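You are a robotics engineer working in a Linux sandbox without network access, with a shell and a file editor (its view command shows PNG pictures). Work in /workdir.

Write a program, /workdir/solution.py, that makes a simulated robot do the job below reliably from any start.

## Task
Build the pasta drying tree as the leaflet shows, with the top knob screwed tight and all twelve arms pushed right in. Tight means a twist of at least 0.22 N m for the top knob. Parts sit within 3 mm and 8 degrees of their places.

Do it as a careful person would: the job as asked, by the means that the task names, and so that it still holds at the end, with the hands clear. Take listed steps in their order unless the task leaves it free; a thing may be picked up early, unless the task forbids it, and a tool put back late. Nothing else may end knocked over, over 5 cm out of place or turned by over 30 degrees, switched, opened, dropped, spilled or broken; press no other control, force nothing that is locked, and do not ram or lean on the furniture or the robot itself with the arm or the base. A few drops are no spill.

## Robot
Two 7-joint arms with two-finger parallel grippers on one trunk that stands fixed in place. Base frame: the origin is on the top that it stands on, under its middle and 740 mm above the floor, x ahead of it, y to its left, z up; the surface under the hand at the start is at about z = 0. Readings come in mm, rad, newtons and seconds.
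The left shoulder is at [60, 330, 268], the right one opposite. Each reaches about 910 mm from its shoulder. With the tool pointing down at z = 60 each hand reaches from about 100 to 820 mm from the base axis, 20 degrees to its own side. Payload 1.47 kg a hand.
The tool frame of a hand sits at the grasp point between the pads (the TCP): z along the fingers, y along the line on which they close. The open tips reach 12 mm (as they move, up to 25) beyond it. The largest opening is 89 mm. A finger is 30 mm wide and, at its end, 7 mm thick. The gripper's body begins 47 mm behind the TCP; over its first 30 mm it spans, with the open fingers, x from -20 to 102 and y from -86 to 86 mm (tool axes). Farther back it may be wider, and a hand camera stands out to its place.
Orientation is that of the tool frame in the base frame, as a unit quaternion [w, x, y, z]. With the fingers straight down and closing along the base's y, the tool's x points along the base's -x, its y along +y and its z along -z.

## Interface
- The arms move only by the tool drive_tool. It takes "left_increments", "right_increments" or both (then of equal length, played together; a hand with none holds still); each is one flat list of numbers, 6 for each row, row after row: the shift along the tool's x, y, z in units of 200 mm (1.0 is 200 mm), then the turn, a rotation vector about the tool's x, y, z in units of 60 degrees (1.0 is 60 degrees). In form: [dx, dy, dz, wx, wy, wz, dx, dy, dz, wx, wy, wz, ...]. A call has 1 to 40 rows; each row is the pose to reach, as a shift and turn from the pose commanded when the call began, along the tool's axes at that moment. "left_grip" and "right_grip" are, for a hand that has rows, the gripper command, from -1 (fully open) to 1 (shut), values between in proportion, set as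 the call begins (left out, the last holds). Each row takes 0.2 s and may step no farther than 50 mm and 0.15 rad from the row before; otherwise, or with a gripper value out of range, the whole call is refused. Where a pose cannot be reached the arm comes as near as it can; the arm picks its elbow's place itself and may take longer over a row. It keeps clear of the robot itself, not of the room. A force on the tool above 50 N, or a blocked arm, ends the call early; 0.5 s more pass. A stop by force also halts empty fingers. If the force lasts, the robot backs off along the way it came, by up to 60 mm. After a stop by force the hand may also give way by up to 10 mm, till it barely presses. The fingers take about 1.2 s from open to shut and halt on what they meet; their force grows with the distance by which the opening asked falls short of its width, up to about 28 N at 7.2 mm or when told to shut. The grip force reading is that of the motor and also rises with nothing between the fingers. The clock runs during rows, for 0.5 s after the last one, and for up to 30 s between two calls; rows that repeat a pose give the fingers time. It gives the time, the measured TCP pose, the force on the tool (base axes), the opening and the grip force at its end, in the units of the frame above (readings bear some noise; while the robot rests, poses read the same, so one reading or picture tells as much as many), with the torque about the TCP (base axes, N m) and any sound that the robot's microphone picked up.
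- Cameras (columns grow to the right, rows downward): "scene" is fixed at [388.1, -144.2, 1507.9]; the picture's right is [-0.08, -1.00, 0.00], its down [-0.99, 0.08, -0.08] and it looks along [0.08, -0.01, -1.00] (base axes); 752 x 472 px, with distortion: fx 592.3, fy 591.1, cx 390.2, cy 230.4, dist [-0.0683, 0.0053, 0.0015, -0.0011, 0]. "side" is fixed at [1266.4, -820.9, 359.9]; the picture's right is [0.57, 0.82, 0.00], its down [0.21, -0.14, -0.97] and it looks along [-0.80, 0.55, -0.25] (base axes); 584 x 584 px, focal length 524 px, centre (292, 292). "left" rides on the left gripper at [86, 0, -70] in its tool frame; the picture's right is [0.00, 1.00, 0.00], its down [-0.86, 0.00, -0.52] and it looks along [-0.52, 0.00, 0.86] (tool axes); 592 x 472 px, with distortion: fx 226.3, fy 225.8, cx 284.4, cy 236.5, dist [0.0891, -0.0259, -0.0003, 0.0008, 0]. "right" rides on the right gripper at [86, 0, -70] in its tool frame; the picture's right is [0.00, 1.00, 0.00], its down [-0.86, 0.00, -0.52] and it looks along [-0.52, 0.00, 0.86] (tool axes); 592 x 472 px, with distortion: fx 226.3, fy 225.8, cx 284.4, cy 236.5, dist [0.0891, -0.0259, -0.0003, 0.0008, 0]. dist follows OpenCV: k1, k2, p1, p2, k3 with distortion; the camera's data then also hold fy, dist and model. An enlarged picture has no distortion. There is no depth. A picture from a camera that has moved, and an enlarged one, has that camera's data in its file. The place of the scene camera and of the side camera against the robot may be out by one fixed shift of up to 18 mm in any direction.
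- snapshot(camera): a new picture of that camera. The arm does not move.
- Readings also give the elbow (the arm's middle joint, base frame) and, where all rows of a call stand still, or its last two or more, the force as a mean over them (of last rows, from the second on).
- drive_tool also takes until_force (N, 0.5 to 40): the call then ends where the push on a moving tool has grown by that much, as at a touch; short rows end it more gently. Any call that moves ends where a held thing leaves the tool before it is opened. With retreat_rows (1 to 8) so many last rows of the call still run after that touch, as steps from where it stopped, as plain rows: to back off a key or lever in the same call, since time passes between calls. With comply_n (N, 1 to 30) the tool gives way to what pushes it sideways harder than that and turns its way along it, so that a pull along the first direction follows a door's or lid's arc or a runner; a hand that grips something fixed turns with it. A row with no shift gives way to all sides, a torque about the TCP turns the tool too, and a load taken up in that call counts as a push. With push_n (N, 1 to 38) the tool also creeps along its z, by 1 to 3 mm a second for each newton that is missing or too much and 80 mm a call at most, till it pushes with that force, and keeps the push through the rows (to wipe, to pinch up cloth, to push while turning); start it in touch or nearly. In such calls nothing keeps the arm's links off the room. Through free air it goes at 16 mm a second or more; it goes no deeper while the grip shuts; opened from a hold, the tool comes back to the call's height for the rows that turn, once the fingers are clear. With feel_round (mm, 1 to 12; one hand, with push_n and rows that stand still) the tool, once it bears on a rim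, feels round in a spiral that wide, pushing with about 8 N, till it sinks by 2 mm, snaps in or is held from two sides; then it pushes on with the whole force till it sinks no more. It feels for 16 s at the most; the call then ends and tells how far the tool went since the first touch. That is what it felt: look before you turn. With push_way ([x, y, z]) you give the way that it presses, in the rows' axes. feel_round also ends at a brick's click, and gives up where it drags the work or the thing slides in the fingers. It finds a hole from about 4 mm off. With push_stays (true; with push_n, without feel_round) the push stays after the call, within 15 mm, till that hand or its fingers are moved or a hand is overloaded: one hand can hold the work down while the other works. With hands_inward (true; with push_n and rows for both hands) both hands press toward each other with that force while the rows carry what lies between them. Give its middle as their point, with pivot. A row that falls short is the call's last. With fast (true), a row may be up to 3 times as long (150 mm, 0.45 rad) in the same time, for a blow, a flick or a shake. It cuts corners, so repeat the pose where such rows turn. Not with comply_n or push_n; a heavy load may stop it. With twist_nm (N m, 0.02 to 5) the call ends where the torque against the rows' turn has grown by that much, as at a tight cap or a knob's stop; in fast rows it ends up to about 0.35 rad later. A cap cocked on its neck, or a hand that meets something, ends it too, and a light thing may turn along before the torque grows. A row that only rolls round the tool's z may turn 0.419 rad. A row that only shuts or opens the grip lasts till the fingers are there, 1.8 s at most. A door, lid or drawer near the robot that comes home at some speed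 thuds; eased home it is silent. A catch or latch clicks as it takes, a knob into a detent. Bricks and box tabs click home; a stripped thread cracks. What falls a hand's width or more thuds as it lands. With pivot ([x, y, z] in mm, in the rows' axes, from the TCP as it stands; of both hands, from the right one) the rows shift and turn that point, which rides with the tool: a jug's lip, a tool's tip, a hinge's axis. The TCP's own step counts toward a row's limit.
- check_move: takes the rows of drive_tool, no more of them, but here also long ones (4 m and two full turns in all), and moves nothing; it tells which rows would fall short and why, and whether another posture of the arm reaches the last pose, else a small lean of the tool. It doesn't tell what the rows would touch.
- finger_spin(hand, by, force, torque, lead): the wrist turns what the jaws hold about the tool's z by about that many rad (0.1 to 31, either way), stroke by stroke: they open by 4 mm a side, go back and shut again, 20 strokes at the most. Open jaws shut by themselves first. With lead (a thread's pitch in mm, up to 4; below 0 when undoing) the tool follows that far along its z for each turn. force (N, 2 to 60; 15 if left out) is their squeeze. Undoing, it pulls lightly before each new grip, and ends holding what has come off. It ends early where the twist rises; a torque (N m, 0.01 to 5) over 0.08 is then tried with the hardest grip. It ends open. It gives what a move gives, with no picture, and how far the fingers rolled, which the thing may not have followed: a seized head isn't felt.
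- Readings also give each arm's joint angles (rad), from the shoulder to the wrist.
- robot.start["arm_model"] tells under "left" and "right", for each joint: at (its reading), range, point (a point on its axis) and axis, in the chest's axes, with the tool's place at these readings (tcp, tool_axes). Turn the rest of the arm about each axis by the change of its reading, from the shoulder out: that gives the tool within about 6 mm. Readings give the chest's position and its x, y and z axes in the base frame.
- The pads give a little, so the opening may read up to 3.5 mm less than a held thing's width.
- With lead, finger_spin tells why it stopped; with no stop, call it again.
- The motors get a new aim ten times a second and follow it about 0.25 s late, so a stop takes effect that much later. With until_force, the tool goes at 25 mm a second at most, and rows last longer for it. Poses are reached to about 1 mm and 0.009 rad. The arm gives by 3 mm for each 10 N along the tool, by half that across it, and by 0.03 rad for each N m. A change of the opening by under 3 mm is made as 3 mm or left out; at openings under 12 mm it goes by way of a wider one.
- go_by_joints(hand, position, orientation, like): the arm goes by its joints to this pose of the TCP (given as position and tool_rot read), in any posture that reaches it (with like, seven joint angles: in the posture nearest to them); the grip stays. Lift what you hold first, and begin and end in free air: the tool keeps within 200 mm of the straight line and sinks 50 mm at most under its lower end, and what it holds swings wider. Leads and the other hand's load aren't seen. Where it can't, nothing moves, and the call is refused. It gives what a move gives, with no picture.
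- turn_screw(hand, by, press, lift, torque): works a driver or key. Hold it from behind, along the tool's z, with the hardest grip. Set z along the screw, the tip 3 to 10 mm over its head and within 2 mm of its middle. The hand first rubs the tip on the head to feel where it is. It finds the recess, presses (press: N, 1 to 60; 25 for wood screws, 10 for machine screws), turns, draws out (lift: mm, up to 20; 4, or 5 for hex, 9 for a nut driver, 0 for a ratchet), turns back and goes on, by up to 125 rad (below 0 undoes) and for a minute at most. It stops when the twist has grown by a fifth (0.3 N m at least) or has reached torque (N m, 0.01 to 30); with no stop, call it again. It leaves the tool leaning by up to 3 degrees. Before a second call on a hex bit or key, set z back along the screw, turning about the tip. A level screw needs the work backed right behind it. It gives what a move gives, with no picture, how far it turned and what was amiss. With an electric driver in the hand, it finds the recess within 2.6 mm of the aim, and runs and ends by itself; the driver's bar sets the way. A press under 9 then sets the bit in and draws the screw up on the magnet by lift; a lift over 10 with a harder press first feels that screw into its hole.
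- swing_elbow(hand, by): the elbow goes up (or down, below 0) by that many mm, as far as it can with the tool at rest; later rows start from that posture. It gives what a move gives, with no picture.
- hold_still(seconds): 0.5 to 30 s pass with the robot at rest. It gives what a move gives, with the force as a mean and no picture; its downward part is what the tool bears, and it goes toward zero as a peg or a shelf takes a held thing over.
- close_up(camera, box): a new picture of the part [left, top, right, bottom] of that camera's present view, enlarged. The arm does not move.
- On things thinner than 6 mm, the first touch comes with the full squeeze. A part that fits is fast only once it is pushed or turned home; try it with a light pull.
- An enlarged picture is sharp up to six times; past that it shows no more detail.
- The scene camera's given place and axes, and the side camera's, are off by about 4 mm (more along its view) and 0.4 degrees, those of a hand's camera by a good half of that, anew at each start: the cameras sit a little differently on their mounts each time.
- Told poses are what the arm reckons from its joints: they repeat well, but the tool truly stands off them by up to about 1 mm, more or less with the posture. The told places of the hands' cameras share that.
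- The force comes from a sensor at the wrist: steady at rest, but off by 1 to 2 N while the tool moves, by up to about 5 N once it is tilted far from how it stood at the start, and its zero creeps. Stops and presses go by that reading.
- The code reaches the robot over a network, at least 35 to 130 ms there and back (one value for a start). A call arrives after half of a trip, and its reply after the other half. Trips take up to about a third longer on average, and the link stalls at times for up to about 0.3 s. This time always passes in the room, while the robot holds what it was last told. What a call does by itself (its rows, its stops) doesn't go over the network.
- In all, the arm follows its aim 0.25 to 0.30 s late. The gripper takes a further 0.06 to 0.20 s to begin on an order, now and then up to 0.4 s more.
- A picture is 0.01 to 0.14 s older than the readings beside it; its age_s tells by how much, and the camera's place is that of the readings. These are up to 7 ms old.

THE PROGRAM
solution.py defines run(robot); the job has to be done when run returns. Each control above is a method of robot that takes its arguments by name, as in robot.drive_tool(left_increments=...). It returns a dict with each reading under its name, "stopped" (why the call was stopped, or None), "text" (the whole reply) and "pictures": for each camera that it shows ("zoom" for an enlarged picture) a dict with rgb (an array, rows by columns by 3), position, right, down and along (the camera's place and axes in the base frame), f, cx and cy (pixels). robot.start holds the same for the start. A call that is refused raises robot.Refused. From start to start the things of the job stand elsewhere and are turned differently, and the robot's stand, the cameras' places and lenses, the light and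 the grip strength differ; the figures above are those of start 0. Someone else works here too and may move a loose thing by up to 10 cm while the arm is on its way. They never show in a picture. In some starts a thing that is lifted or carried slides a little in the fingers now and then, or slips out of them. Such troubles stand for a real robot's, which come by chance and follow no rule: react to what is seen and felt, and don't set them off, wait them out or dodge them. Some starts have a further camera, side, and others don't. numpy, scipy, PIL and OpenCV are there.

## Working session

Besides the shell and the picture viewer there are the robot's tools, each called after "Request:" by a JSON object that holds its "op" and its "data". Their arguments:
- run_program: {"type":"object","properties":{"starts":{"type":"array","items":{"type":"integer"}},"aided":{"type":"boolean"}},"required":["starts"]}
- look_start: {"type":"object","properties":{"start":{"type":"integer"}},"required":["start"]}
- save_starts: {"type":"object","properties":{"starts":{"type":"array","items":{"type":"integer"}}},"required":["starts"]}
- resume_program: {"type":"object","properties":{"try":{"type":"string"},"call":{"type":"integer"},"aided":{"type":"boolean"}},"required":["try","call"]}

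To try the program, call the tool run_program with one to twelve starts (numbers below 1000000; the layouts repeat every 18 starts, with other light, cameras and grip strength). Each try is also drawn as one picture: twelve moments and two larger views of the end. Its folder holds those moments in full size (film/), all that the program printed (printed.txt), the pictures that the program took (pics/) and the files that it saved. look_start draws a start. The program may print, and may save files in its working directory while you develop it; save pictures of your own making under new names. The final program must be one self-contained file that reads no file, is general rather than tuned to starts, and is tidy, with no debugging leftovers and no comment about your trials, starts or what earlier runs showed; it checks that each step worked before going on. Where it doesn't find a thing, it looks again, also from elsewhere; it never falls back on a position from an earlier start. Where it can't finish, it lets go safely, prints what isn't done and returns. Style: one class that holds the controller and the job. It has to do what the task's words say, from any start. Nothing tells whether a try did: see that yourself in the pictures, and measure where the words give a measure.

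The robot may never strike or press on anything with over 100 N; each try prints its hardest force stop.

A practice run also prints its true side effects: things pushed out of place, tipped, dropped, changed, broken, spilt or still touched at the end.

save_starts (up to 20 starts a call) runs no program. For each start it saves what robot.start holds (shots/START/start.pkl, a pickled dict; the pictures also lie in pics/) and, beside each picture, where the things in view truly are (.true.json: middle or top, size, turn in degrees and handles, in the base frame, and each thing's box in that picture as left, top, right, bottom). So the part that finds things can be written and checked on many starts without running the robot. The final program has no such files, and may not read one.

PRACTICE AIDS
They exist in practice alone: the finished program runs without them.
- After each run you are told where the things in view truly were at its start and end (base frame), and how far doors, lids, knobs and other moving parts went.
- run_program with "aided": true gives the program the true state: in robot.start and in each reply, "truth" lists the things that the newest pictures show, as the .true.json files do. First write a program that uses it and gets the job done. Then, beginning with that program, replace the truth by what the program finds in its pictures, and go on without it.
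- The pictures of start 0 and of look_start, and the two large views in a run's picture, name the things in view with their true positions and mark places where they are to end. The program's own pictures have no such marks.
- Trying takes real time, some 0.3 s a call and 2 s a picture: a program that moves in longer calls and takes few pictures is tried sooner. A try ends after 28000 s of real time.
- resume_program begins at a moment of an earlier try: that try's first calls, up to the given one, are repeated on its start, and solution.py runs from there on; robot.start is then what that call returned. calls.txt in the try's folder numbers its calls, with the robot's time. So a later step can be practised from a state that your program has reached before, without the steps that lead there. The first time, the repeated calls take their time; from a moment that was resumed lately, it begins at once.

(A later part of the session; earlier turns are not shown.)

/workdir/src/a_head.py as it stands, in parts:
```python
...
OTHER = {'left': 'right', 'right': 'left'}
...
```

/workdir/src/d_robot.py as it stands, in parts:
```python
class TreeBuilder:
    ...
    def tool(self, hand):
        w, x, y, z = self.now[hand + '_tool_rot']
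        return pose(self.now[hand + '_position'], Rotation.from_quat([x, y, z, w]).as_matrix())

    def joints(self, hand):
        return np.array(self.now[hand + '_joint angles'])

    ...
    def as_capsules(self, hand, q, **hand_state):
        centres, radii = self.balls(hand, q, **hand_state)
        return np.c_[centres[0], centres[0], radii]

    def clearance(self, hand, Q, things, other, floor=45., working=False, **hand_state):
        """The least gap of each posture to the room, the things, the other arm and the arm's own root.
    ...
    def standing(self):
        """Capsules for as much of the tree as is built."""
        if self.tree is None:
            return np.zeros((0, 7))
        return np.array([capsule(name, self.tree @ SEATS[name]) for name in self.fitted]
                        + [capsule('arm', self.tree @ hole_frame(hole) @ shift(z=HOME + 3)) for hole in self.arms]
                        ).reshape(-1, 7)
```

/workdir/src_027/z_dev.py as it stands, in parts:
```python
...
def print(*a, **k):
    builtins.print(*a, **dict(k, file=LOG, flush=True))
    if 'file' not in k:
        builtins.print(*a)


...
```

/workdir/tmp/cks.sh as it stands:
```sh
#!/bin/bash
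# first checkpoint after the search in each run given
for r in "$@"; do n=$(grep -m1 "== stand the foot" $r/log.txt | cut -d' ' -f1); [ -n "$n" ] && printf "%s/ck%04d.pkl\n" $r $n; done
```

```bash
cd /workdir; cat src/e_see.py src/z_dev.py; cat dev/mock.py
```

```text
    # ----- seeing

    def picture(self, hand, points=None):
        """A picture by a hand's camera: a whole one, or one enlarged around some points."""
        if points is None:
            picture = self.lens[hand] = self.call('snapshot', camera=hand)['pictures'][hand]
        else:
            at = pixels(dict(self.lens[hand], eye=self.tool(hand) @ self.mount[hand]), points)
            size = np.array(self.lens[hand]['rgb'].shape[1::-1])
            half = np.clip(np.ptp(at, axis=0) / 2 + 14, 42, size / 2)
            centre = np.clip((at.max(0) + at.min(0)) / 2, half, size - half)
            box = np.rint(np.r_[centre - half, centre + half]).tolist()
            picture = self.call('close_up', camera=hand, box=box)['pictures']['zoom']
        half, tip = self.opening(hand) / 2, fingertip(self.opening(hand))
        fingers = np.array([(x, side * y, z, r) for side in (1, -1) for x, y, z, r in
                            [(x, half + 7, tip - back, 8.5) for x in (-7, 7) for back in range(4, 46, 6)]
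                            + [(0, half + 18, tip - 52, 20), (0, half / 2 + 46, -48, 22)]])
        fingers[:, :3] = put(self.tool(hand), fingers[:, :3])
        arms = [self.as_capsules(h, self.joints(h))[:21 if h == hand else None, 3:] for h in HANDS]
        return dict(picture, eye=self.tool(hand) @ self.mount.get(hand, CAMERA), blockers=np.vstack([fingers, beads(MAST), *arms]),
                    log=np.log(cv2.GaussianBlur(np.float32(picture['rgb']), (0, 0), .7) + 25))

    def calibrate(self, hand):
        """Finds the camera's place on the hand from where it shows the open fingers."""
        pictures = [dict(self.picture(hand), eye=CAMERA, blockers=np.zeros((0, 4)))]
        x, share = fit(lambda x: [(FINGERS, shift(*x), picture) for picture in pictures], [2.5] * 3)
        self.log('calibrate', hand, x, share)  #D
        self.mount[hand] = shift(*-x) @ CAMERA
        if share.mean() < .7:
            self.rise([hand], 40)
            raise RuntimeError(f'the {hand} camera does not show the fingers clearly')

    def chart(self, hand, end):
        """Takes two pictures, here and at the pose end, and adds what they show to the map of the room."""
        first = self.picture(hand)
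        self.move({hand: end})
        if np.linalg.norm(self.tool(hand)[:3, 3] - end[:3, 3]) < 30:
            points = stereo(first, self.picture(hand))[::2]
            if self.tree is not None:
                points = points[np.linalg.norm((points - self.tree[:3, 3])[:, :2], axis=1) > 210]
            self.cloud = np.vstack([self.cloud, points])
        for h in HANDS:
            for x, y, _, radius in np.vstack([self.as_capsules(h, self.joints(h))[:, 3:], np.r_[SHOULDER[h], 170]]):
                self.known |= np.hypot(MAP[..., 0] - x, MAP[..., 1] - y) < radius + 15
        self.update_map()

    def update_map(self):
        heights = height_map(self.cloud, self.known)
        self.room = MAP_CELL * ndimage.distance_transform_edt(heights[..., None] <= np.arange(MAP_SHAPE[2]) * MAP_CELL)
        self.table = hull(level_cells(self.cloud, 0, 12, 1)) & (heights == 0) & (MAP[..., 0] > -250)

    def take_up_view(self, target, need):
        """Brings a hand's camera high over a place, to see much of what is needed. Returns the hand and its two poses."""
        wanted = (need > .1 * need.max()) & (np.linalg.norm(MAP - target, axis=2) < 160)
        blockers, options = np.vstack([beads(MAST), beads(self.standing())]), []
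        for hand in (hand for hand in HANDS if not self.held[hand]):
            inward = unit((SHOULDER[hand] + (350, 0, 0) - target) * (1, 1, 0))
            for aside, height in ((0, 600), (130, 560), (260, 520)):
                eye = target + aside * inward + height * UP
                hidden = need[wanted] @ ~unblocked(eye, MAP[wanted], blockers) / (need[wanted].sum() + 1e-9)
                for side in self.random.random() + np.arange(8) * 45 * DEG:
                    T = turn(*np.cross(-UP, unit(target - eye))) @ downward((0, 0, 0), side, 13 * DEG)
                    T = shift(*(eye - put(T, CAMERA[:3, 3]))) @ T
                    poses = [T @ shift(y=-90), T]
                    options.append((self.effort(hand, poses, floors=[330] * 2) + aside / 110 + 6 * hidden, hand, eye, poses))
        for hand in sorted(HANDS, key=lambda h: min([option[0] for option in options if option[1] == h], default=np.inf)):
            cost, _, eye, poses = min((option for option in options if option[1] == hand), key=lambda option: option[0],
                                      default=(np.inf,) * 4)
            self.log('glance', target, hand, cost)  #D
            if cost < np.inf:
                cone = [np.r_[target, target + (eye - target) * part, radius] for part, radius in ((.3, 200), (.9, 60))]
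                if self.try_reach(hand, poses, cone, floors=[330] * 2):
                    return hand, poses
        return None, None

    def glance(self, need):
        """Looks down on the place where a look is needed most, and notes the parts and the bare table there."""
        blurred = ndimage.gaussian_filter(need, 11)
        target = MAP[np.unravel_index(np.argmax(blurred), need.shape)]
        hand, poses = self.take_up_view(target, need)
        self.unseen[np.linalg.norm(MAP - target, axis=2) < 130] *= .4
        if not hand:
            return
        if self.opening(hand) < 85:
            self.grip([hand], 90)
        self.chart(hand, poses[1])
        corners = [(x, y, 100) for x in (-72, 72) for y in (-95, 8)]
        picture = self.picture(hand, put(self.tool(hand) @ self.mount[hand], corners))
        picture['blockers'] = np.vstack([picture['blockers'], beads(self.standing())])
        names = [name for name in LOOKS if name not in self.fitted and (name != 'foot' or self.tree is None)]
        found = find_parts(picture, names, target, 420)
        self.log('  found', [(name, round(share, 2)) for name, _, share in found])  #D
        for name, T, share in found:
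            if self.table[cells_under(put(T, np.outer([0, .5, 1], UP) * length(name)))].all():
                self.note(name, T, share - .5 * (1 - unit(picture['eye'][:3, 3] - middle(name, T))[2]))
        seen = in_sight(picture, MAP) & (unit(MAP - picture['eye'][:3, 3])[..., 2] < -.75)
        self.unseen *= 1 - .9 * ndimage.uniform_filter(np.float32(ndimage.binary_erosion(seen, iterations=4)), 9)
        if (seen & self.table).sum() > 100:
            self.bare = np.where(seen, (self.bare + np.where(plain_cells(picture, seen & self.table), 1, -1)).clip(-2, 2), self.bare)

    def note(self, name, T, certainty):
        """Keeps a part in mind, unless a surer sighting contradicts it."""
        def clashes(other, S, _):
            if other == name != 'arm':
                return True
            core = np.linspace(*put(T, np.outer([.25, .75], UP) * length(name)), 9)
            return np.median(capsule_gaps(core * (1, 1, 0), capsule(other, S)[None] * (1, 1, 0, 1, 1, 0, 1))) < 9

        certainty -= .2 * sum(name == other and np.linalg.norm(at - middle(name, T)) < 15 for other, at in self.phantoms)
        rivals = [part for part in self.loose if clashes(*part)]
        if all(part[2] <= certainty for part in rivals):
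            self.forget(*rivals)
            self.loose.append((name, T, certainty))

    def forget(self, *parts):
        self.loose = [part for part in self.loose if not any(part is gone for gone in parts)]

    def suspect(self, place, radius):
        """Makes the next search begin around a place."""
        self.unseen = np.maximum(self.unseen, .2 + 40 * (np.linalg.norm((MAP - place)[..., :2], axis=2) < radius))

    def search(self, wanted, looks, sure=0.):
        """Looks over the table till as many of each part are known as wanted; tells whether they are.

        It looks first near the other parts, and where something lies that is not accounted for."""
        within = np.min([np.linalg.norm((MAP - SHOULDER[hand])[..., :2], axis=2) for hand in HANDS], 0)
        within = (within < 800) & (within > 110) & (capsule_gaps(MAP, MAST[:1]) > 10)
        for look in range(looks + 1):
            if all(sum(part[0] == name and part[2] > sure for part in self.loose) >= n for name, n in wanted.items()):
                return True
            if look < looks:
                known = np.vstack([self.standing(), *(capsule(*part[:2]) for part in self.loose if part[2] > sure), MAST[0]])
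                gaps = capsule_gaps(MAP, known * (1, 1, 0, 1, 1, 0, 1))
                chance = (.1 + np.exp(-(gaps / 280) ** 2)) * np.where((self.bare > 0) | (gaps < 12), .1, 1)
                self.glance(self.unseen * chance * self.table * within)
        return False

    def find(self, name):
        if not (self.search({name: 1}, 5, .55) or self.search({name: 1}, 4)):
            raise RuntimeError(f'the {name} is nowhere to be seen')
        return next(part for part in self.loose if part[0] == name)

    def measure(self, hand, part):
        """Looks closely at a loose part under the hand and returns what is now known of it."""
        def fitted(guess, sigma):
            x, share = fit(lambda x: [(SHAPES[name], lying(name, guess, x), picture)], sigma)
            T = lying(name, guess, x)
            return share[0] - .4 * (not looks_like(picture, name, T, name in RODS)), T

        name, T, _ = part
        around = [rim(bulk(name)[2] + 8, False, 8)[0] + z * UP for z in (-8, length(name) + 8)]
        picture = self.picture(hand, put(T, np.vstack(around)))
        if name in RODS:
            resting = [level(middle(name, T) * (1, 1, 0) + z * UP, T[:3, 2] * (1, 1, 0)) @ shift(z=-length(name) / 2)
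                       for z in LOOKS[name][2]]
            resting += [guess @ shift(z=sum(bulk(name)[:2])) @ turn(y=np.pi) for guess in resting if name != 'arm']
            fits = [fitted(guess, [6, 6, .04]) for guess in resting]
            leaning = max((fitted(guess, [4, 4, .03, 5, .05]) for _, guess in fits), key=lambda f: f[0])
            fits += [leaning] * int(leaning[0] > max(f[0] for f in fits) + .08)
        else:
            fits = [fitted(T, [6, 6, .06 if name == 'foot' else .3])]
        share, T = max(fits, key=lambda f: f[0])
        self.log('measure', name, middle(name, T), np.degrees([bearing(T[:3, 2 * (name in RODS)]), T[2, 2] * (name in RODS)]), [round(f[0], 2) for f in fits], name in RODS and (round(leaning[0], 2), middle(name, leaning[1])[2].round(1), np.degrees(leaning[1][2, 2]).round(1)), looks_like(picture, name, T, name in RODS))  #D
        self.draw(picture, [(SHAPES[name], T)])  #D
        self.forget(part)
        if share <= .6:
            self.suspect(middle(name, part[1]), 130)
            self.phantoms.append((name, middle(name, part[1])))
            raise RuntimeError(f'the {name} is not where it was')
        self.note(name, T, 2.)
        return self.loose[-1]

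    def still_holds(self, hand):
        """Makes sure that the fingers still hold their part."""
        name = self.held[hand][0]
        if abs(self.opening(hand) - GRIPS[name][0]) > 4:
            self.held[hand] = None
            self.suspect(self.tool(hand)[:3, 3], 200)
            raise RuntimeError(f'the {name} is not in the {hand} hand as it should be')

    def check_hold(self, hand, also=np.zeros((0, 3))):
        """Measures how the part sits in the fingers, from a picture that also shows some points. Returns the picture."""
        def fitted(sigma, search=True, start=0):
            def moved(x):
                return nudge(np.r_[(start + x)[:5], 0]) @ hold @ turn(z=x[5])

            x, share = fit(lambda x: [(SHAPES[name], tool @ moved(x), picture)], sigma, search)
            return share[0] - .06 * np.any(start), moved(x)

        self.still_holds(hand)
        name, hold = self.held[hand]
        near = np.vstack([rim(bulk(name)[2] + 3, False, 8)[0] + z * UP for z in (-3, min(length(name), 40))])
        picture, tool = self.picture(hand, np.vstack([put(self.tool(hand) @ hold, near), also])), self.tool(hand)
        firm, wide = fitted([.5, .3, .5, .004, .003, .08]), np.array([4, .6, 4, .015, .06, .1])
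        fits = [fitted(wide, False), fitted(wide)]
        while len(fits) < 8 and max(share for share, _ in fits + [firm]) < .8:
            fits.append(fitted(wide, start=self.random.normal(0, 1.8 * wide)))
        slid = max(fits, key=lambda f: f[0])
        # A rod's distance from the camera shows only faintly, so it takes clear signs that it has slid.
        needed = .15 if name in RODS and np.linalg.norm((slid[1] - firm[1])[:3, 3]) < 3 else .04 if name in RODS else -.03
        self.held[hand] = name, (slid if slid[0] > firm[0] + needed else firm)[1]
        self.log('  hold', hand, name, firm[0], slid[0], offset(slid[1] @ inv(hold)) * np.repeat([1, 57.3], 3), 'tip', (slid[1] - hold)[:3, 3], 'SLID' * bool(slid[0] > firm[0] + needed))  #D
        self.draw(picture, [(SHAPES[name], tool @ self.held[hand][1])])  #D
        return picture

    def locate(self, hand, picture, shapes, frame, sigma):
        """Corrects a frame by a picture of the shapes that stand in it; sigma is for its shift and its turn.

        Returns it with the share of the first shape's edges that were found."""
        load = [(SHAPES[self.held[hand][0]], self.tool(hand) @ self.held[hand][1], picture)] if self.held[hand] else []

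        def scene(x):
            return [(shape, frame @ nudge(x) @ T, picture) for shape, T in shapes] + load

        x, share = fit(scene, sigma)
        if share[0] < .8:
            wide = fit(scene, np.multiply(sigma, [3, 3, 1, 1, 1, 2.5]))
            x, share = wide if wide[1].sum() > share.sum() + .08 else (x, share)
        self.log('  locate', hand, x[:3], np.degrees(x[3:]), share)  #D
        self.draw(picture, [entry[:2] for entry in scene(x)])  #D
        if share[0] < .45:
            if not self.fitted:
                self.suspect(self.tree[:3, 3], 130)
                self.tree = None
            raise RuntimeError('the tree does not look as it should')
        return frame @ shift(*x[:3]) @ turn(z=x[5]), share[0]

    def stack(self, above, holes=()):
        """The shape of the trunk as far as it is built, from some height up."""
        solids = [(max(low + SEATS[name][2, 3], above), high + SEATS[name][2, 3], *rest) for name in self.fitted if name != 'wand'
                  for low, high, *rest in SHAPES[name]['solids'] if high + SEATS[name][2, 3] > above]
        return dict(solids=solids, holes=[ARM_HOLES[hole] for hole in holes])


import pickle, time, os, sys, builtins, zipfile, resource


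def keep(name, data):
    with zipfile.ZipFile('dump.zip', 'a') as z:
        z.writestr(name, data if isinstance(data, bytes) else pickle.dumps(data))


LOG = open('log.txt', 'w')


def print(*a, **k):
    builtins.print(*a, **dict(k, file=LOG, flush=True))
    if 'file' not in k:
        builtins.print(*a)


np.set_printoptions(legacy='1.25')
np.set_printoptions(precision=2, suppress=True, linewidth=250)


class Dev(TreeBuilder):
    n = 0

    def call(self, name, **a):
        r = TreeBuilder.call(self, name, **a)
        self.n += 1
        self.truth = r.get('truth')
        extra = [l for l in r['text'].split('\n') if l and not l.startswith(('left_', 'right_', 'chest', 't:', 'left joints', 'right joints', 'head pan', 'stops so far'))]
        if name not in ('snapshot', 'close_up') and (r['stopped'] or extra):
            self.log('  !', name, ' | '.join(e.split('; the commanded')[0] for e in extra)[:200])
        return r

    def log(self, *a):
        print(self.n, round(self.now['t']), *[round(float(v), 2) if isinstance(v, (float, np.floating)) else v for v in a], flush=True, file=LOG)

    def picture(self, hand, points=None):
        p = TreeBuilder.picture(self, hand, points)
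        p['n'] = self.n
        if points is not None:
            keep(f'pic{self.n:04d}.pkl', dict({k: v for k, v in p.items() if k != 'log'}, truth=self.truth, hand=hand, tool=self.tool(hand), held=self.held[hand],
                             tree=self.tree, fitted=list(self.fitted), arms=dict(self.arms), by=sys._getframe(1).f_code.co_name))
        return p

    def draw(self, picture, entries):
        im = picture['rgb'][..., ::-1].copy()
        for shape, T in entries:
            pts = outline(shape, put(inv(T), picture['eye'][:3, 3]))[0]
            for u in pixels(picture, put(T, pts)):
                cv2.circle(im, (int(round(u[0] * 8)), int(round(u[1] * 8))), 6, (0, 255, 0), -1, cv2.LINE_AA, 3)
        self.drawn = getattr(self, 'drawn', 0) + 1
        keep(f'ent{self.n:04d}_{self.drawn % 10}.pkl', entries)
        keep(f'fit{self.n:04d}_{self.drawn % 10}.jpg', cv2.imencode('.jpg', im)[1].tobytes())

    def checkpoint(self, words):
        self.log('==', words, f'cpu {time.process_time():.0f} real {time.time() - self.t0:.0f} mem {resource.getrusage(0).ru_maxrss // 1024}')
        D = {k: v for k, v in self.__dict__.items() if k not in ('robot', 'now', 't0')}
        D['room'] = None
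        D['cloud'] = np.int16(np.clip(D['cloud'], -3000, 3000).round())
        D['lens'] = {h: dict(p) for h, p in D['lens'].items()}
        D['now'] = {k: v for k, v in self.now.items() if k != 'pictures'}
        if self.n != getattr(self, 'kept', None):
            self.kept = self.n
            keep(f'ck{self.n:04d}.pkl', D)
        if STOP and STOP in words:
            raise StopIteration


def run(robot):
    b = Dev(robot)
    b.t0 = time.time()
    if RESUME:
        D = pickle.load(open(RESUME, 'rb'))
        D.pop('now')
        b.__dict__.update(D)
        b.cloud = np.float64(b.cloud)
        if len(b.cloud):
            b.update_map()
    try:
        script(b) if 'script' in globals() else b.build()
    except StopIteration:
        pass
    b.log('end', f'cpu {time.process_time():.0f} real {time.time() - b.t0:.0f}')
"""mock.py ck... : plays the job kinematically from a checkpoint, to test the planning"""
import sys,io,contextlib,traceback; sys.path.insert(0,'/workdir/dev')
from dv import *
from types import SimpleNamespace as NS
def play(ck,verbose):
    b0,G=builder(ck); g=G.fit.__globals__; Base=G.TreeBuilder; lines=[]; bad=[]
    g['fit']=lambda scene,sigma,search=True:(np.zeros(len(sigma)),np.ones(len(scene(np.zeros(len(sigma))))))
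    g['looks_like']=lambda *a:True; g['in_sight']=lambda p,x:np.linalg.norm((x-p['eye'][:3,3])[...,:2],axis=-1)<400
    g['plain_cells']=lambda p,t:b.bare>=0
    g['find_parts']=lambda p,names,c,r:[(n,T,.9) for n,T in b.true if n in names and np.linalg.norm(G.middle(n,T)[:2]-c[:2])<330]
    class M(Base):
        n=0
        def log(s,*a): lines.append(' '.join(map(str,(s.n,)+tuple(round(float(v),1) if isinstance(v,(float,np.floating)) else v for v in a))))
        def draw(s,*a): pass
        def checkpoint(s,w): s.log('==',w)
        def setq(s,h,q):
            T=G.tool_pose(h,q); x,y,z,w=G.Rotation.from_matrix(T[:3,:3]).as_quat()
            s.now.update({h+'_joint angles':q,h+'_position':T[:3,3],h+'_tool_rot':[w,x,y,z],h+'_force':[0,0,0],h+'_torque':[0,0,0]})
        def call(s,name,**a):
            s.n+=1; assert name=='go_by_joints'; s.setq(a['hand'],np.array(a['like'])); return dict(stopped=None)
        def drive(s,rows,width=None,**o):
            s.n+=1; f=sys._getframe(1); ok=True
            while f.f_code.co_name in('move','go','rise','grip','lower','screw','tare','press','bear_down','<genexpr>'): f=f.f_back
            who=f.f_code.co_name
            for h,P in rows.items():
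                if width is not None: s.now[h+'_opening']=min(width,89) if width else G.GRIPS[f.f_locals['name']][0] if who=='take' else dict(turn_tree=58,screw_knob=35.5,aim_pair=12).get(who,0)
                for T in P:
                    Q,there=G.follow(h,s.joints(h)[None],T)
                    if not there[0] or G.joint_room(Q).min()<0: bad.append(f'{s.n} {who} {h} unreachable'); ok=False; break
                    s.setq(h,Q[0])
            for h in rows:
                gap=s.clearance(h,[s.joints(h)],s.standing()[6:],s.as_capsules(G.OTHER[h],s.joints(G.OTHER[h])),0,True)[0]
                if gap<-12:
                    c,r=s.balls(h,s.joints(h)); c=c[0]; k=len(G.ARM_BALLS)
                    parts=dict(other=G.capsule_gaps(c,s.as_capsules(G.OTHER[h],s.joints(G.OTHER[h])))-r,mast=G.capsule_gaps(c,G.MAST)-r,room=np.r_[[99]*5,(G.ndimage.map_coordinates(s.room,((c-G.MAP_CORNER)/10).T,order=1,mode='nearest')-r)[5:]])
                    if len(s.standing()[6:]): parts['tree']=(G.capsule_gaps(c,s.standing()[6:])-r)[:k]
                    w=min(parts,key=lambda n:parts[n][4:].min()); m=f'{who} {h} gap {parts[w][4:].min():.0f} {w} ball {4+parts[w][4:].argmin()}'; s.log('BAD',m)
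                    if parts[w][4:].min()<-3 and s.n>getattr(s,'last',0)+12: bad.append(f'{s.n} {m}'); s.last=s.n
            return ok
        def picture(s,h,points=None): return dict(eye=s.tool(h)@G.CAMERA,blockers=np.zeros((0,4)))
        def chart(s,h,end): s.move({h:end})
        def measure(s,h,part):
            s.forget(part); n=part[0]
            near=[T for m,T in s.true if m==n and np.linalg.norm((G.middle(n,T)-G.middle(*part[:2]))[:2])<25] or [part[1]]*(n=='foot')
            if not near: s.suspect(G.middle(*part[:2]),130); raise RuntimeError('not where it was')
            s.note(n,near[0],2.); return s.loose[-1]
        def take(s,h,part,aw):
            s.true=[t for t in s.true if t[1] is not part[1]]; Base.take(s,h,part,aw)
        def put_away(s,*a):
            Base.put_away(s,*a); s.true.append(s.loose[-1][:2]); s.moved+=1
        def turn_tree(s,a): s.turns+=1; Base.turn_tree(s,a)
        def press(s,frames,holds,force,floor=0):
            if len(frames)==2 and force>0: s.move({h:frames[h]@G.shift(z=0 if force==4 else 11.5)@G.inv(holds[h]) for h in frames})
            return np.full(len(frames),11.5),np.full(len(frames),force)
        def start_thread(s,h): s.screw(h,2.4-s.wrist(h)); return True
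        def screw_knob(s): s.tight=True; s.let_go(s.holder('knob'),up=60)
    b=M.__new__(M); b.__dict__.update({k:v for k,v in b0.__dict__.items() if k not in('log','draw')}); b.now=dict(b.now)
    b.robot=NS(Refused=KeyError); b.dead_ends=[]; b.passing={}; b.moved=b.turns=0; b.setbacks=0
    s=int(ck.split('start')[1].split('/')[0]); b.true=true_parts(g,s)
    for n,T,c in b.loose:
        if not any(m==n and np.linalg.norm((G.middle(n,T)-G.middle(n,S))[:2])<25 for m,S in b.true) and (n=='knob' or (n=='arm' and c>.8 and sum(m==n for m,_ in b.true)<12)): b.true.append((n,T))
    for i,(n,T) in enumerate(b.true):
        if n in('post','wand'):
            S=[S for m,S,c in b.loose if m==n]
            if S and S[0][:3,2]@T[:3,2]<0: b.true[i]=(n,T@G.shift(z=G.length(n))@G.turn(y=np.pi))
    g['print']=lambda *a: (lines.append(' '.join(a)),bad.append(' '.join(a)))
    t=time.process_time()
    try: b.build()
    except Exception: bad.append(traceback.format_exc()[-900:])
    open(f'/workdir/tmp/mock{s}.txt','w').write('\n'.join(lines)+'\n')
    print(s,'layout',s%18,'site',None if b.tree is None else b.tree[:2,3].round(),'calls',b.n,'moved',b.moved,'turns',b.turns,'noroute',sum('no route' in l for l in lines),'cpu',round(time.process_time()-t),'|','; '.join(bad[:8] if len(bad)<9 else bad[:7]+bad[-1:]),flush=True)
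if __name__=='__main__':
    for ck in sys.argv[1:]: play(ck,0)
```

```bash
cd /workdir; grep -n "BAD\|==\|Could\|turn\|site" tmp/mock64.txt | head -60; sed -n '/^30[0-4]/p' tmp/mock64.txt | head -30; cat tmp/room.py; tmp/cks.sh runs/027_start64
```

```text
1:51 == stand the foot
2:51 site [ 348.42 -290.17    0.  ] 4.2 2.9 99.0
3:51 == fit the post
14:76 == fit the wand
23:97 == fit the cherry
31:112 == fit the spacer
39:132 == fit the walnut
47:147 == fit the knob
54:164 BAD mount_part right gap -48 room ball 10
55:165 BAD aim_part right gap -48 room ball 10
58:166 BAD slide_in right gap -59 room ball 10
59:167 BAD slide_in right gap -59 room ball 10
60:168 BAD slide_in right gap -59 room ball 10
61:169 BAD slide_in right gap -60 room ball 10
63:170 == screw the knob tight
64:172 == push in 12 arms
83:218 == push in 10 arms
86:224 turn -50.0 right 1.1
106:279 == push in 8 arms
109:283 turn -60.0 right 1.1
124:Could not push in 8 arms: the right hand found no way
125:304 == push in 8 arms
134:Could not push in 8 arms: the right hand found no way
135:306 == push in 8 arms
145:Could not push in 8 arms: the right hand found no way
146:306 == push in 8 arms
156:Could not push in 8 arms: the right hand found no way
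157:306 == push in 8 arms
167:Could not push in 8 arms: the right hand found no way
168:306 == push in 8 arms
178:Could not push in 8 arms: the right hand found no way
179:306 == push in 8 arms
189:Could not push in 8 arms: the right hand found no way
301 take left arm [0.01 0.   0.01] 12
303 choose_arm right 2.7 ('right', array([ 706., -316.,   22.]), False)
304 no route right [-0.09  0.56  0.3   1.76 -0.93  0.78  1.68] True
304 no route right [-0.09  0.56  0.3   1.76 -0.93  0.78  1.68] True
304 no route right [ 0.5   0.57 -0.4   1.81 -0.44  0.58  1.41] True
304 no route right [ 0.5   0.57 -0.4   1.81 -0.44  0.58  1.41] True
304 no route right [-2.46 -0.62  2.53  1.82 -0.23  0.55  1.27] True
304 no route right [-2.46 -0.62  2.53  1.82 -0.23  0.55  1.27] True
304 == push in 8 arms
304 pair 5 -74 1.1
304 choose_arm right 3.5 ('right', array([ 706., -316.,   22.]), False)
304 no route right [-0.65  0.9   1.09  1.7  -1.45  1.19  1.82] True
304 no route right [-0.65  0.9   1.09  1.7  -1.45  1.19  1.82] True
304 no route right [-2.1  -0.96  2.05  1.77  0.59  0.63  0.72] True
"""room.py out ck... : top views of cloud heights, height map, table and arms"""
import sys; sys.path.insert(0,'/workdir/dev')
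from dv import *
ims=[]
for ck in sys.argv[2:]:
    b,G=builder(ck); H=G.height_map(b.cloud,b.known); S=3
    im=np.zeros(H.shape+(3,),np.uint8)+40; im[b.table]=(60,90,110); im[(b.bare>0)&b.table]=(70,130,160)
    col=cv2.applyColorMap(np.uint8(np.clip(H/700,0,1)*255),cv2.COLORMAP_JET); im[H>0]=col[H>0]; im[H>1000]=(90,0,90)
    im=cv2.resize(im,None,fx=S,fy=S,interpolation=cv2.INTER_NEAREST)
    def px(p): return (int((p[1]-G.MAP_CORNER[1]+5)/10*S),int((p[0]-G.MAP_CORNER[0]+5)/10*S))
    for p in b.cloud[(b.cloud[:,2]>65)&(b.cloud[:,2]<700)][::8]:
        u=px(p)
        if 0<=u[1]<im.shape[0] and 0<=u[0]<im.shape[1]: im[u[1],u[0]]=255
    for h in G.HANDS:
        for c in b.as_capsules(h,b.joints(h)): cv2.circle(im,px(c[3:]),int(c[6]/10*S),(0,255,0),1)
    for n,T,c in b.loose: cv2.line(im,px(T[:3,3]),px(G.put(T,G.UP*G.length(n))),(0,0,255),4)
    ims.append(im[::-1,::-1])
k=min(len(ims),3); ims+=[ims[0]*0]*(-len(ims)%k); cv2.imwrite(sys.argv[1],np.vstack([np.hstack(ims[i:i+k]) for i in range(0,len(ims),k)]))
runs/027_start64/ck0051.pkl
```

```bash
cd /workdir; cat src/b_geom.py src/b_parts.py src/c_room.py
```

```text
def unit(v):
    v = np.asarray(v, float)
    return v / (np.linalg.norm(v, axis=-1, keepdims=True) + 1e-12)


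def pose(p=(0, 0, 0), R=None):
    T = np.eye(4)
    T[:3, 3] = p
    if R is not None:
        T[:3, :3] = R
    return T


def shift(x=0., y=0., z=0.):
    return pose((x, y, z))


def turn(x=0., y=0., z=0.):
    return pose(R=Rotation.from_rotvec((x, y, z)).as_matrix())


def nudge(v):
    """The pose of a shift v[:3] and a rotation vector v[3:]."""
    return shift(*v[:3]) @ turn(*v[3:6])


def offset(T):
    """The shift and the rotation vector of a pose."""
    return np.r_[T[:3, 3], Rotation.from_matrix(T[:3, :3]).as_rotvec()]


def inv(T):
    return pose(-T[:3, :3].T @ T[:3, 3], T[:3, :3].T)


def put(T, points):
    return np.asarray(points, float) @ T[:3, :3].T + T[:3, 3]


def heading(angle):
    return np.array([np.cos(angle), np.sin(angle), 0.])


def bearing(v):
    return np.arctan2(v[1], v[0])


def wrap(angle, period=2 * np.pi):
    return (angle + period / 2) % period - period / 2


def level(origin, axis):
    """The frame of a rod that starts at origin and runs along axis, with y upward."""
    z = unit(axis)
    x = unit(np.cross(UP, z))
    return pose(origin, np.c_[x, np.cross(z, x), z])


def downward(p, camera_side, lean=0.):
    """A tool pose at p with the fingers down, then leaning toward the side that the camera is on."""
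    return pose(p) @ turn(z=camera_side) @ turn(x=np.pi) @ turn(y=lean)


def capsule_gaps(points, capsules):
    """The distance from each point to the nearest of the capsules."""
    a, d = capsules[:, :3], capsules[:, 3:6] - capsules[:, :3]
    length2 = (d * d).sum(1) + 1e-9
    along = points @ d.T - (a * d).sum(1)
    t = np.clip(along / length2, 0, 1)
    square = (points * points).sum(-1)[..., None] - 2 * points @ a.T + (a * a).sum(1) + t * (t * length2 - 2 * along)
    return (np.sqrt(np.maximum(square, 0)) - capsules[:, 6]).min(-1)


def rotations(angles, axis):
    i, j = (axis + 1) % 3, (axis + 2) % 3
    R = np.zeros((len(angles), 3, 3))
    R[:, axis, axis] = 1
    R[:, i, i] = R[:, j, j] = np.cos(angles)
    R[:, j, i] = np.sin(angles)
    R[:, i, j] = -R[:, j, i]
    return R


def link_frames(hand, Q):
    """Origins and axes of the seven links and the tool, for each row of joint angles."""
    Q = np.atleast_2d(Q) * MIRROR[hand]
    P, R = np.zeros((len(Q), 8, 3)), np.zeros((len(Q), 8, 3, 3))
    p, axes = SHOULDER[hand], np.eye(3)
    for j in range(8):
        p = p + axes @ LINKS[j]
        axes = axes @ (rotations(Q[:, j], 2 - j % 2) if j < 7 else np.diag([-1., -1, 1]))
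        P[:, j], R[:, j] = p, axes
    return P, R


def tool_pose(hand, q):
    P, R = link_frames(hand, q)
    return pose(P[0, 7], R[0, 7])


def jacobians(hand, P, R):
    axes = np.stack([R[:, j, :, 2 - j % 2] for j in range(7)], 1) * MIRROR[hand][:, None]
    return np.concatenate([np.cross(axes, P[:, 7:] - P[:, :7]), axes], 2).transpose(0, 2, 1)


def solve_joints(hand, T, samples=90):
    """All postures that put the tool at T, for evenly spaced angles of the last joint."""
    q7 = np.linspace(LOWEST[6], HIGHEST[6], samples)
    R6 = T[:3, :3] @ rotations(np.pi - q7, 2)
    wrist = T[:3, 3] - LINKS[7, 2] * T[:3, 2] - R6 @ LINKS[6] - SHOULDER[hand]
    reach = np.linalg.norm(wrist, axis=1)
    upper, fore = np.linalg.norm(LINKS[3:5], axis=1)
    bend = (reach ** 2 - upper ** 2 - fore ** 2) / (2 * upper * fore)
    ok = np.abs(bend) < 1
    q7, R6, u = q7[ok], R6[ok], unit(wrist[ok])
    q4 = np.arccos(bend[ok]) + np.arctan2(np.abs(LINKS[3:5, 0]), LINKS[3:5, 2]).sum()
    R4 = rotations(q4, 1)
    u0 = unit(LINKS[3] + R4 @ LINKS[4])
    v0 = np.cross([0, 1, 0], u0)
    along = (R6[:, :, 1] * u).sum(1)
    across = R6[:, :, 1] - along[:, None] * u
    swivel = -(R4[:, :, 2] * u0).sum(1) * along / ((R4[:, :, 2] * v0).sum(1) * np.linalg.norm(across, axis=1) + 1e-12)
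    ok = np.abs(swivel) < 1
    q4, q7, R4, R6, u, u0, v0, across, swivel = (a[ok] for a in (q4, q7, R4, R6, u, u0, v0, unit(across), swivel))
    found = []
    for side in (1, -1):
        v = swivel[:, None] * across + side * np.sqrt(1 - swivel[:, None] ** 2) * np.cross(u, across)
        R3 = np.stack([u, v, np.cross(u, v)], 2) @ np.stack([u0, v0, np.cross(u0, v0)], 1)
        M = (R3 @ R4).transpose(0, 2, 1) @ R6
        q5, q6 = np.arctan2(-M[:, 0, 1], M[:, 1, 1]), np.arctan2(-M[:, 2, 0], M[:, 2, 2])
        for s in (1, -1):
            found.append(np.c_[np.arctan2(s * R3[:, 1, 2], s * R3[:, 0, 2]), s * np.arccos(np.clip(R3[:, 2, 2], -1, 1)),
                               np.arctan2(s * R3[:, 2, 1], -s * R3[:, 2, 0]), q4, q5, q6, q7])
    Q = np.vstack(found)
    return Q[((Q > LOWEST) & (Q < HIGHEST)).all(1)] * MIRROR[hand]


def follow(hand, Q, T):
    """Carries postures on to the tool pose T with the least joint motion; also tells which got there."""
    weights = np.array([1, 1, 1, 200, 200, 200.])
    for _ in range(12):
        P, R = link_frames(hand, Q)
        miss = np.c_[T[:3, 3] - P[:, 7], Rotation.from_matrix(T[:3, :3] @ R[:, 7].transpose(0, 2, 1)).as_rotvec()]
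        miss *= weights
        there = np.abs(miss).max(1) < 1
        if there.all():
            break
        J = jacobians(hand, P, R) * weights[:, None]
        step = (J.transpose(0, 2, 1) @ np.linalg.solve(J @ J.transpose(0, 2, 1) + 25 * np.eye(6), miss[..., None]))[..., 0]
        Q = Q + step * np.minimum(1, .3 / (np.abs(step).max(1, keepdims=True) + 1e-9))
    return Q, there


def joint_room(Q):
    return np.minimum(Q - LOWEST, HIGHEST - Q)


def fingertip(width):
    """How far the fingers reach beyond the TCP at some opening."""
    return 24.7 - 12.7 * (width / 89) ** 2


def beads(capsules):
    """Balls along capsules, as rows of centre and radius."""
    return np.vstack([np.zeros((0, 4))] + [np.linspace(c[[0, 1, 2, 6]], c[3:], int(np.linalg.norm(c[3:6] - c[:3]) / c[6]) + 2)
                                           for c in capsules])


def hole_frame(hole):
    """The frame of an arm's hole on the tree's axis, with z pointing outward. Odd holes are in the lower hub."""
    return level(UP * (223 if hole % 2 else 271), heading(hole * 30 * DEG))


def pair(hole):
    """The two opposite holes that the hands work on together."""
    return {'left': (hole + 6) % 12, 'right': hole}


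def rod_grip(along, above, lean):
    """The tool's pose on a rod: over its y side, leaning so that fingers and camera face its leading end."""
    return shift(0, above, along) @ turn(x=90 * DEG + lean) @ turn(z=-90 * DEG)


# Solids are coaxial: low end, high end, radius, fillet, is it a hexagon. Holes: frame, radius, is it a hexagon.
ARM_HOLES = [(hole_frame(hole) @ shift(z=28.9), 5.95, False) for hole in range(12)]
SHAPES = dict(
    foot=dict(solids=[(0, 18, 84.9, 1.4, False), (18, 44, 18.95, 1.6, False)],
              holes=[(shift(z=44), 8.1, True), (shift(62, 0, 44), 5.3, False)]),
    post=dict(solids=[(0, 25, 7.8, 2, True), (25, 190.4, 14.05, 1.2, False), (190.5, 265, 7, 1.2, True),
                      (265, 275, 3.8, 1, False)]),
    wand=dict(solids=[(0, 148.5, 4.8, 1.1, False), (148.5, 180, 7.9, 2.7, False)]),
    **{name: dict(solids=[(0, 28, 29, 2, False)],
                  holes=[(shift(z=28.1), 7.16, True)] + [(shift(z=-z) @ T, *rest) for T, *rest in ARM_HOLES[odd::2]])
       for name, z, odd in (('cherry', 209, 1), ('walnut', 257, 0))},
    spacer=dict(solids=[(0, 20, 16, 1, False)], holes=[(shift(z=20), 8.5, False)]),
    knob=dict(solids=[(0, 16, 12.9, .4, False), (16, 30.3, 17.75, 1.1, False)]),
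    arm=dict(solids=[(0, 150, 6, 1, False)]))
# The places of the trunk's parts in the foot's frame, in the leaflet's order.
SEATS = dict(post=shift(z=19), wand=shift(62, 0, 18), cherry=shift(z=209), spacer=shift(z=237), walnut=shift(z=257),
             knob=shift(z=285))
CUP = dict(solids=[(0, 26.2, 9.3, .1, False)])
# Edges of the open fingers, and the hand camera's usual place, in the tool frame.
FINGER = np.array([[(11.9, 53.2, 14.3), (11.8, 49, 14.2)], [(11.8, 54.5, 12.2), (11.8, 54.6, -1.3)],
                   [(11.9, 55.5, -5.4), (11.9, 55.7, -23.5)], [(10.4, 44.4, 10.1), (-6.9, 44.4, 10)],
                   [(-12.9, 44.2, 4.6), (-13, 44.2, -22.6)]])
FINGERS = dict(lines=np.vstack([FINGER, FINGER * [1, -1, 1]]))
CAMERA = shift(86, 0, -70) @ turn(y=-31.27 * DEG) @ turn(z=90 * DEG)
RODS = ('post', 'wand', 'arm')
# How each part stands out: weights for lightness, redness and blueness; the contrast; heights of what is spotted;
# how far from its middle or axis the two colours are taken; the least share of its edges that must show.
LOOKS = dict(foot=((.3, -1, 1), .45, [10], (64, 102), .65), cherry=((0, 1, 0), .3, [14], (20, 39), .62),
             wand=((0, 1, 0), .22, [20.5, 7], (0, 11), .62), post=((1, 0, 0), .25, [30.2, 14], (0, 20), .68),
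             walnut=((-.6, -.5, 1), .35, [14], (20, 39), .72), arm=((1, 0, 0), .22, [22, 6], (0, 11), .74),
             spacer=((-1, 0, 0), .7, [20], (3, 12), .73), knob=((-.6, -.5, 1), .35, [18], (11, 26), .8))
MAP = np.stack(np.meshgrid(*(MAP_CORNER[i] + MAP_CELL * np.arange(MAP_SHAPE[i]) for i in (0, 1)), 0., indexing='ij'), -1)[:, :, 0]
ARM_GRIP = rod_grip(100, 12, 30 * DEG)
END_PUSH = rod_grip(168, 6, 8 * DEG)  # the narrow side of the shut fingers bears on the arm's outer end
END_FOR_END = shift(z=150) @ turn(y=np.pi)
FACINGS = np.arange(-165, -14, 15) * DEG  # directions from the tree's axis to the right hand
PITCH = 1.25  # of the knob's thread
HOME = 13.  # from the tree's axis to the inner end of an arm that is right in
WIND_UP = 8 * DEG  # how far the trunk's joints twist before the foot turns along
# What the fingers take hold of: its width, their opening before, and the TCP's height on a standing part.
GRIPS = dict(foot=(37.6, 56, 42), post=(28, 46, None), wand=(10, 26, None), cherry=(58, 74, 35), spacer=(32, 48, 28),
             walnut=(58, 74, 30), knob=(35.5, 51, 36), arm=(12, 24, None))


def stereo(a, b):
    """The points that two pictures, taken side by side, show alike."""
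    base = b['eye'][:3, 3] - a['eye'][:3, 3]
    x = unit(base)
    y = unit(np.cross(a['eye'][:3, 2], x))
    focus, width, height, most = 240., 640, 500, 112
    u, v = np.meshgrid(np.arange(width + most, dtype=float), np.arange(height, dtype=float))
    rays = np.dstack([(u - most - width / 2) / focus, (v - height / 2) / focus, np.ones_like(u)]) @ [x, y, np.cross(x, y)]
    views = [sample(cv2.GaussianBlur(p['rgb'], (0, 0), .7), pixels(p, p['eye'][:3, 3] + 100 * rays)) for p in (a, b)]
    apart = cv2.StereoSGBM_create(0, most, 5, P1=600, P2=4000, disp12MaxDiff=1, uniquenessRatio=10, speckleWindowSize=150,
                                  speckleRange=1, mode=cv2.STEREO_SGBM_MODE_SGBM_3WAY).compute(*views) / 16
    grey = [np.float32(view.mean(2)) for view in views]
    first, second = (cv2.Sobel(g, cv2.CV_32F, 1, 0) / 8 for g in (grey[0], sample(grey[1], np.dstack([u - apart, v]))))
    both, power, other = (cv2.blur(p, (7, 7)) for p in (first * second, first ** 2, second ** 2))
    sure = (apart > 12) & (both > .8 * np.sqrt(np.abs(power * other))) & (power > .3)
    points = a['eye'][:3, 3] + rays[sure] * (focus * np.linalg.norm(base) / apart[sure])[:, None]
    for picture in (a, b):
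        wide = dict(picture, blockers=picture['blockers'] * [1, 1, 1, 1.3])
        points = points[in_sight(wide, points + 15 * unit(points - picture['eye'][:3, 3]))]
    return points


def cells_under(points):
    """The index of the map's cells under some points."""
    index = np.rint((points[:, :2] - MAP_CORNER[:2]) / MAP_CELL).astype(int)
    return tuple(np.clip(index, 0, np.subtract(MAP_SHAPE[:2], 1)).T)


def plain_cells(picture, table):
    """The cells of the map in which a picture shows the table's own colour and no sharp edge."""
    tints = np.array([tint(picture, MAP + (x, y, 0)) for x in (-6, -2, 2, 6) for y in (-6, -2, 2, 6)])
    usual = np.abs(tints.mean(0) - np.median(tints[0][table], 0)) < (.45, .15, .15)
    return usual.all(2) & (np.ptp(tints[..., 0], axis=0) < .22)


def cell_counts(points):
    """How many points lie over each cell of the map."""
    bounds = [MAP_CORNER[i] + MAP_CELL * (np.arange(MAP_SHAPE[i] + 1) - .5) for i in (0, 1)]
    return np.histogram2d(points[:, 0], points[:, 1], bounds)[0]


def hull(cells):
    """The convex hull of some cells of the map."""
    filled = np.zeros(cells.shape, np.uint8)
    if cells.any():
        cv2.fillConvexPoly(filled, cv2.convexHull(np.int32(np.argwhere(cells)[:, ::-1])), 1)
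    return filled > 0


def level_cells(points, height, tolerance, least):
    """The cells that belong to wide surfaces at some height."""
    dense = ndimage.uniform_filter(cell_counts(points[np.abs(points[:, 2] - height) < tolerance]), 3) > least
    return large(ndimage.binary_opening(dense, iterations=1), 150)


def large(cells, least):
    groups = ndimage.label(ndimage.binary_dilation(cells, iterations=2))[0]
    return cells & (np.bincount(groups.ravel(), cells.ravel())[groups] >= least)


def height_map(points, known):
    """The height of what stands taller than the loose parts. A wall may stand wherever no table or floor was seen."""
    tall = points[(points[:, 2] > 65) & (points[:, 2] < 700)]
    above, below = (ndimage.gaussian_filter(cell_counts(p), 1) for p in (tall, points[np.abs(points[:, 2] - 10) < 30]))
    heights = np.zeros(MAP_SHAPE[:2])
    for z in range(65, 700, 15):
        heights[ndimage.gaussian_filter(cell_counts(tall[tall[:, 2] > z]), 1) > 1.2] = z + 15
    heights = ndimage.grey_dilation(ndimage.grey_closing(heights * large((heights > 0) & (above > below), 30), 7), 3)
    seen = hull(level_cells(points, 0, 12, 2) | level_cells(points, FLOOR, 60, 1))
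    seen = ndimage.distance_transform_edt(np.pad(seen, 1))[1:-1, 1:-1] > 6.5
    return np.where(hull(seen | known), heights, 2000)
```

```bash
cd /workdir; python3 tmp/room.py tmp/r64.png runs/027_start64/ck0051.pkl; ls runs/027_start64 | head -20; ls shots | head -30
```

```text
calls.txt
ck0000.pkl
ck0051.pkl
ck0094.pkl
ck0118.pkl
ck0135.pkl
ck0157.pkl
ck0175.pkl
ck0209.pkl
ck0276.pkl
ck0376.pkl
ck0420.pkl
ent0075_1.pkl
ent0085_2.pkl
ent0085_3.pkl
ent0094_4.pkl
ent0099_5.pkl
ent0109_6.pkl
ent0109_7.pkl
ent0118_8.pkl
0
1
10
11
12
13
14
15
16
17
2
3
4
5
6
7
8
9
```

View /workdir/tmp/r64.png

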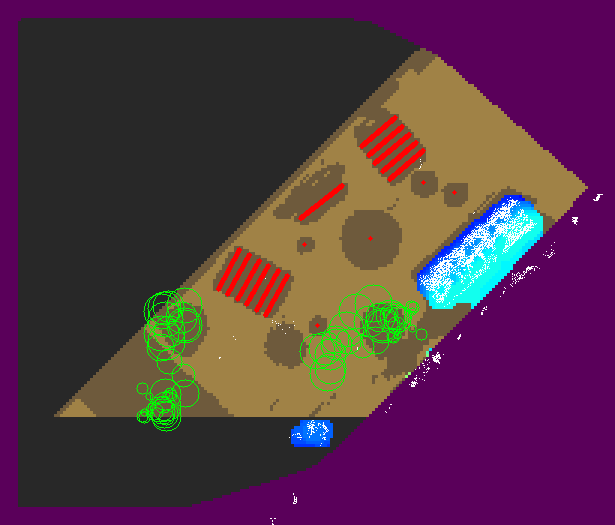

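```bash
cd /workdir; grep -h "stroke\|thread" runs/027_start64/log.txt | head -12; sed -n '104,124p' tmp/mock64.txt | cut -c1-200
cat > tmp/t30.py <<'E'
import sys; sys.path.insert(0,'/workdir/dev')
import mock
from dv import *
src=open('/workdir/dev/mock.py').read().replace("    t=time.process_time()","""    orig=b.route
    def route(h,goal,floor):
        r=orig(h,goal,floor)
        if r is None:
            other=b.as_capsules(G.OTHER[h],b.joints(G.OTHER[h]))
            print('FAIL',b.n,h,b.joints(h).round(2),goal.round(2),b.clearance(h,[b.joints(h),goal],b.standing(),other,floor),b.tool(h)[:3,3], b.joints(G.OTHER[h]).round(2))
            pickle.dump({k:v for k,v in b.__dict__.items() if k not in('route','robot')},open('/workdir/tmp/stuck.pkl','wb')); pickle.dump((h,goal,floor),open('/workdir/tmp/stuck2.pkl','wb'))
            if b.n>300: sys.exit()
        return r
    b.route=route
    t=time.process_time()""").replace("if __name__=='__main__':","if 1:")
import pickle
exec(src)
E
export OMP_NUM_THREADS=1 OPENBLAS_NUM_THREADS=1; timeout 280 python3 tmp/t30.py runs/027_start64/ck0051.pkl
```

```text
208 343 thread [-0.9  0.4 -3.1] [ 350.3 -288.4  327.2] [-0.51 -0.71  0.46  2.29  0.27  1.53  1.87]
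215 361 stroke [ 349.1 -288.3  324.2] [-0.47 -0.72  0.42  2.31  0.27  1.51  1.69] [-1.7 -0.1  0.2] 0.02 35.6 True
221 376 stroke [ 349.8 -289.   323.8] [-0.46 -0.71  0.41  2.31  0.27  1.51  1.71] [-1.7  0.5  0.4] 0.04 35.6 True
227 391 stroke [ 348.8 -289.4  322.7] [-0.46 -0.71  0.42  2.31  0.26  1.51  1.71] [-2.2  0.4  0.7] 0.02 35.6 True
233 407 stroke [ 349.6 -289.5  321.9] [-0.44 -0.7   0.4   2.32  0.26  1.5   1.7 ] [-1.6  0.1  0.3] 0.02 35.6 True
239 423 stroke [ 348.7 -289.   321.1] [-0.45 -0.71  0.41  2.32  0.26  1.51  1.71] [-1.   0.1  0.4] 0.03 35.6 True
245 438 stroke [ 348.9 -288.4  320.3] [-0.44 -0.7   0.4   2.32  0.26  1.5   1.71] [-1.3 -0.1  0.2] 0.0 35.6 True
251 454 stroke [ 348.4 -288.4  319.4] [-0.46 -0.71  0.42  2.33  0.27  1.5   1.71] [-1.9  0.7  1. ] 0.01 35.6 True
257 470 stroke [ 348.9 -289.3  318.9] [-0.44 -0.71  0.41  2.33  0.26  1.5   1.71] [-1.6  0.8  0.3] 0.03 35.6 True
263 483 stroke [ 348.6 -288.8  318.8] [-0.03 -0.65  0.13  2.34  0.07  1.45  0.33] [-0.6 -0.3 -0.1] -0.04 35.6 False
270 inspect right [15.    1.15 -0.  ] [1. 1. 1. 1.]
276 pressed [11.5 11.5] 23.0 [37 37]
279 == push in 8 arms
279 glance [ 800. -340.    0.] right 1.8
283   found [('arm', 0.9), ('arm', 0.9), ('arm', 0.9), ('arm', 0.9)]
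283 turn -60.0 right 1.1
287   locate right [0. 0. 0.] [0. 0. 0.] [1. 1. 1. 1. 1.]
291   torque [0, 0, 0] [0 0 0]
292   torque [0, 0, 0] [0 0 0]
294   locate right [0. 0. 0.] [0. 0. 0.] [1. 1. 1. 1. 1.]
294 pair 5 -74 1.1
294 choose_arm left 2.4 ('left', array([211.5 , 117.46,  22.  ]), False)
301 take left arm [0.01 0.   0.01] 12
303 choose_arm right 2.7 ('right', array([ 706., -316.,   22.]), False)
304 no route right [-0.09  0.56  0.3   1.76 -0.93  0.78  1.68] True
304 no route right [-0.09  0.56  0.3   1.76 -0.93  0.78  1.68] True
304 no route right [ 0.5   0.57 -0.4   1.81 -0.44  0.58  1.41] True
304 no route right [ 0.5   0.57 -0.4   1.81 -0.44  0.58  1.41] True
304 no route right [-2.46 -0.62  2.53  1.82 -0.23  0.55  1.27] True
304 no route right [-2.46 -0.62  2.53  1.82 -0.23  0.55  1.27] True
Could not push in 8 arms: the right hand found no way
FAIL 148 right [-0.52 -0.71  0.42  2.19  0.27  1.62  1.95] [ 0.17 -0.47  1.12  2.63 -2.55 -0.82  1.34] [37.97 17.39] [ 348.21 -290.31  364.95] [ 2.44 -0.45  0.53  1.51  0.4   2.19 -2.49]
FAIL 148 right [-0.52 -0.71  0.42  2.19  0.27  1.62  1.95] [ 0.17 -0.47  1.12  2.63 -2.55 -0.82  1.34] [37.97 17.39] [ 348.21 -290.31  364.95] [ 2.44 -0.45  0.53  1.51  0.4   2.19 -2.49]
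FAIL 304 right [-0.81 -0.81  0.56  2.17  0.4   1.69 -0.11] [-0.09  0.56  0.3   1.76 -0.93  0.78  1.68] [17.76 37.8 ] [ 348.39 -290.35  366.64] [ 2.36 -0.67 -1.49  2.4  -0.41  1.35 -2.39]
```

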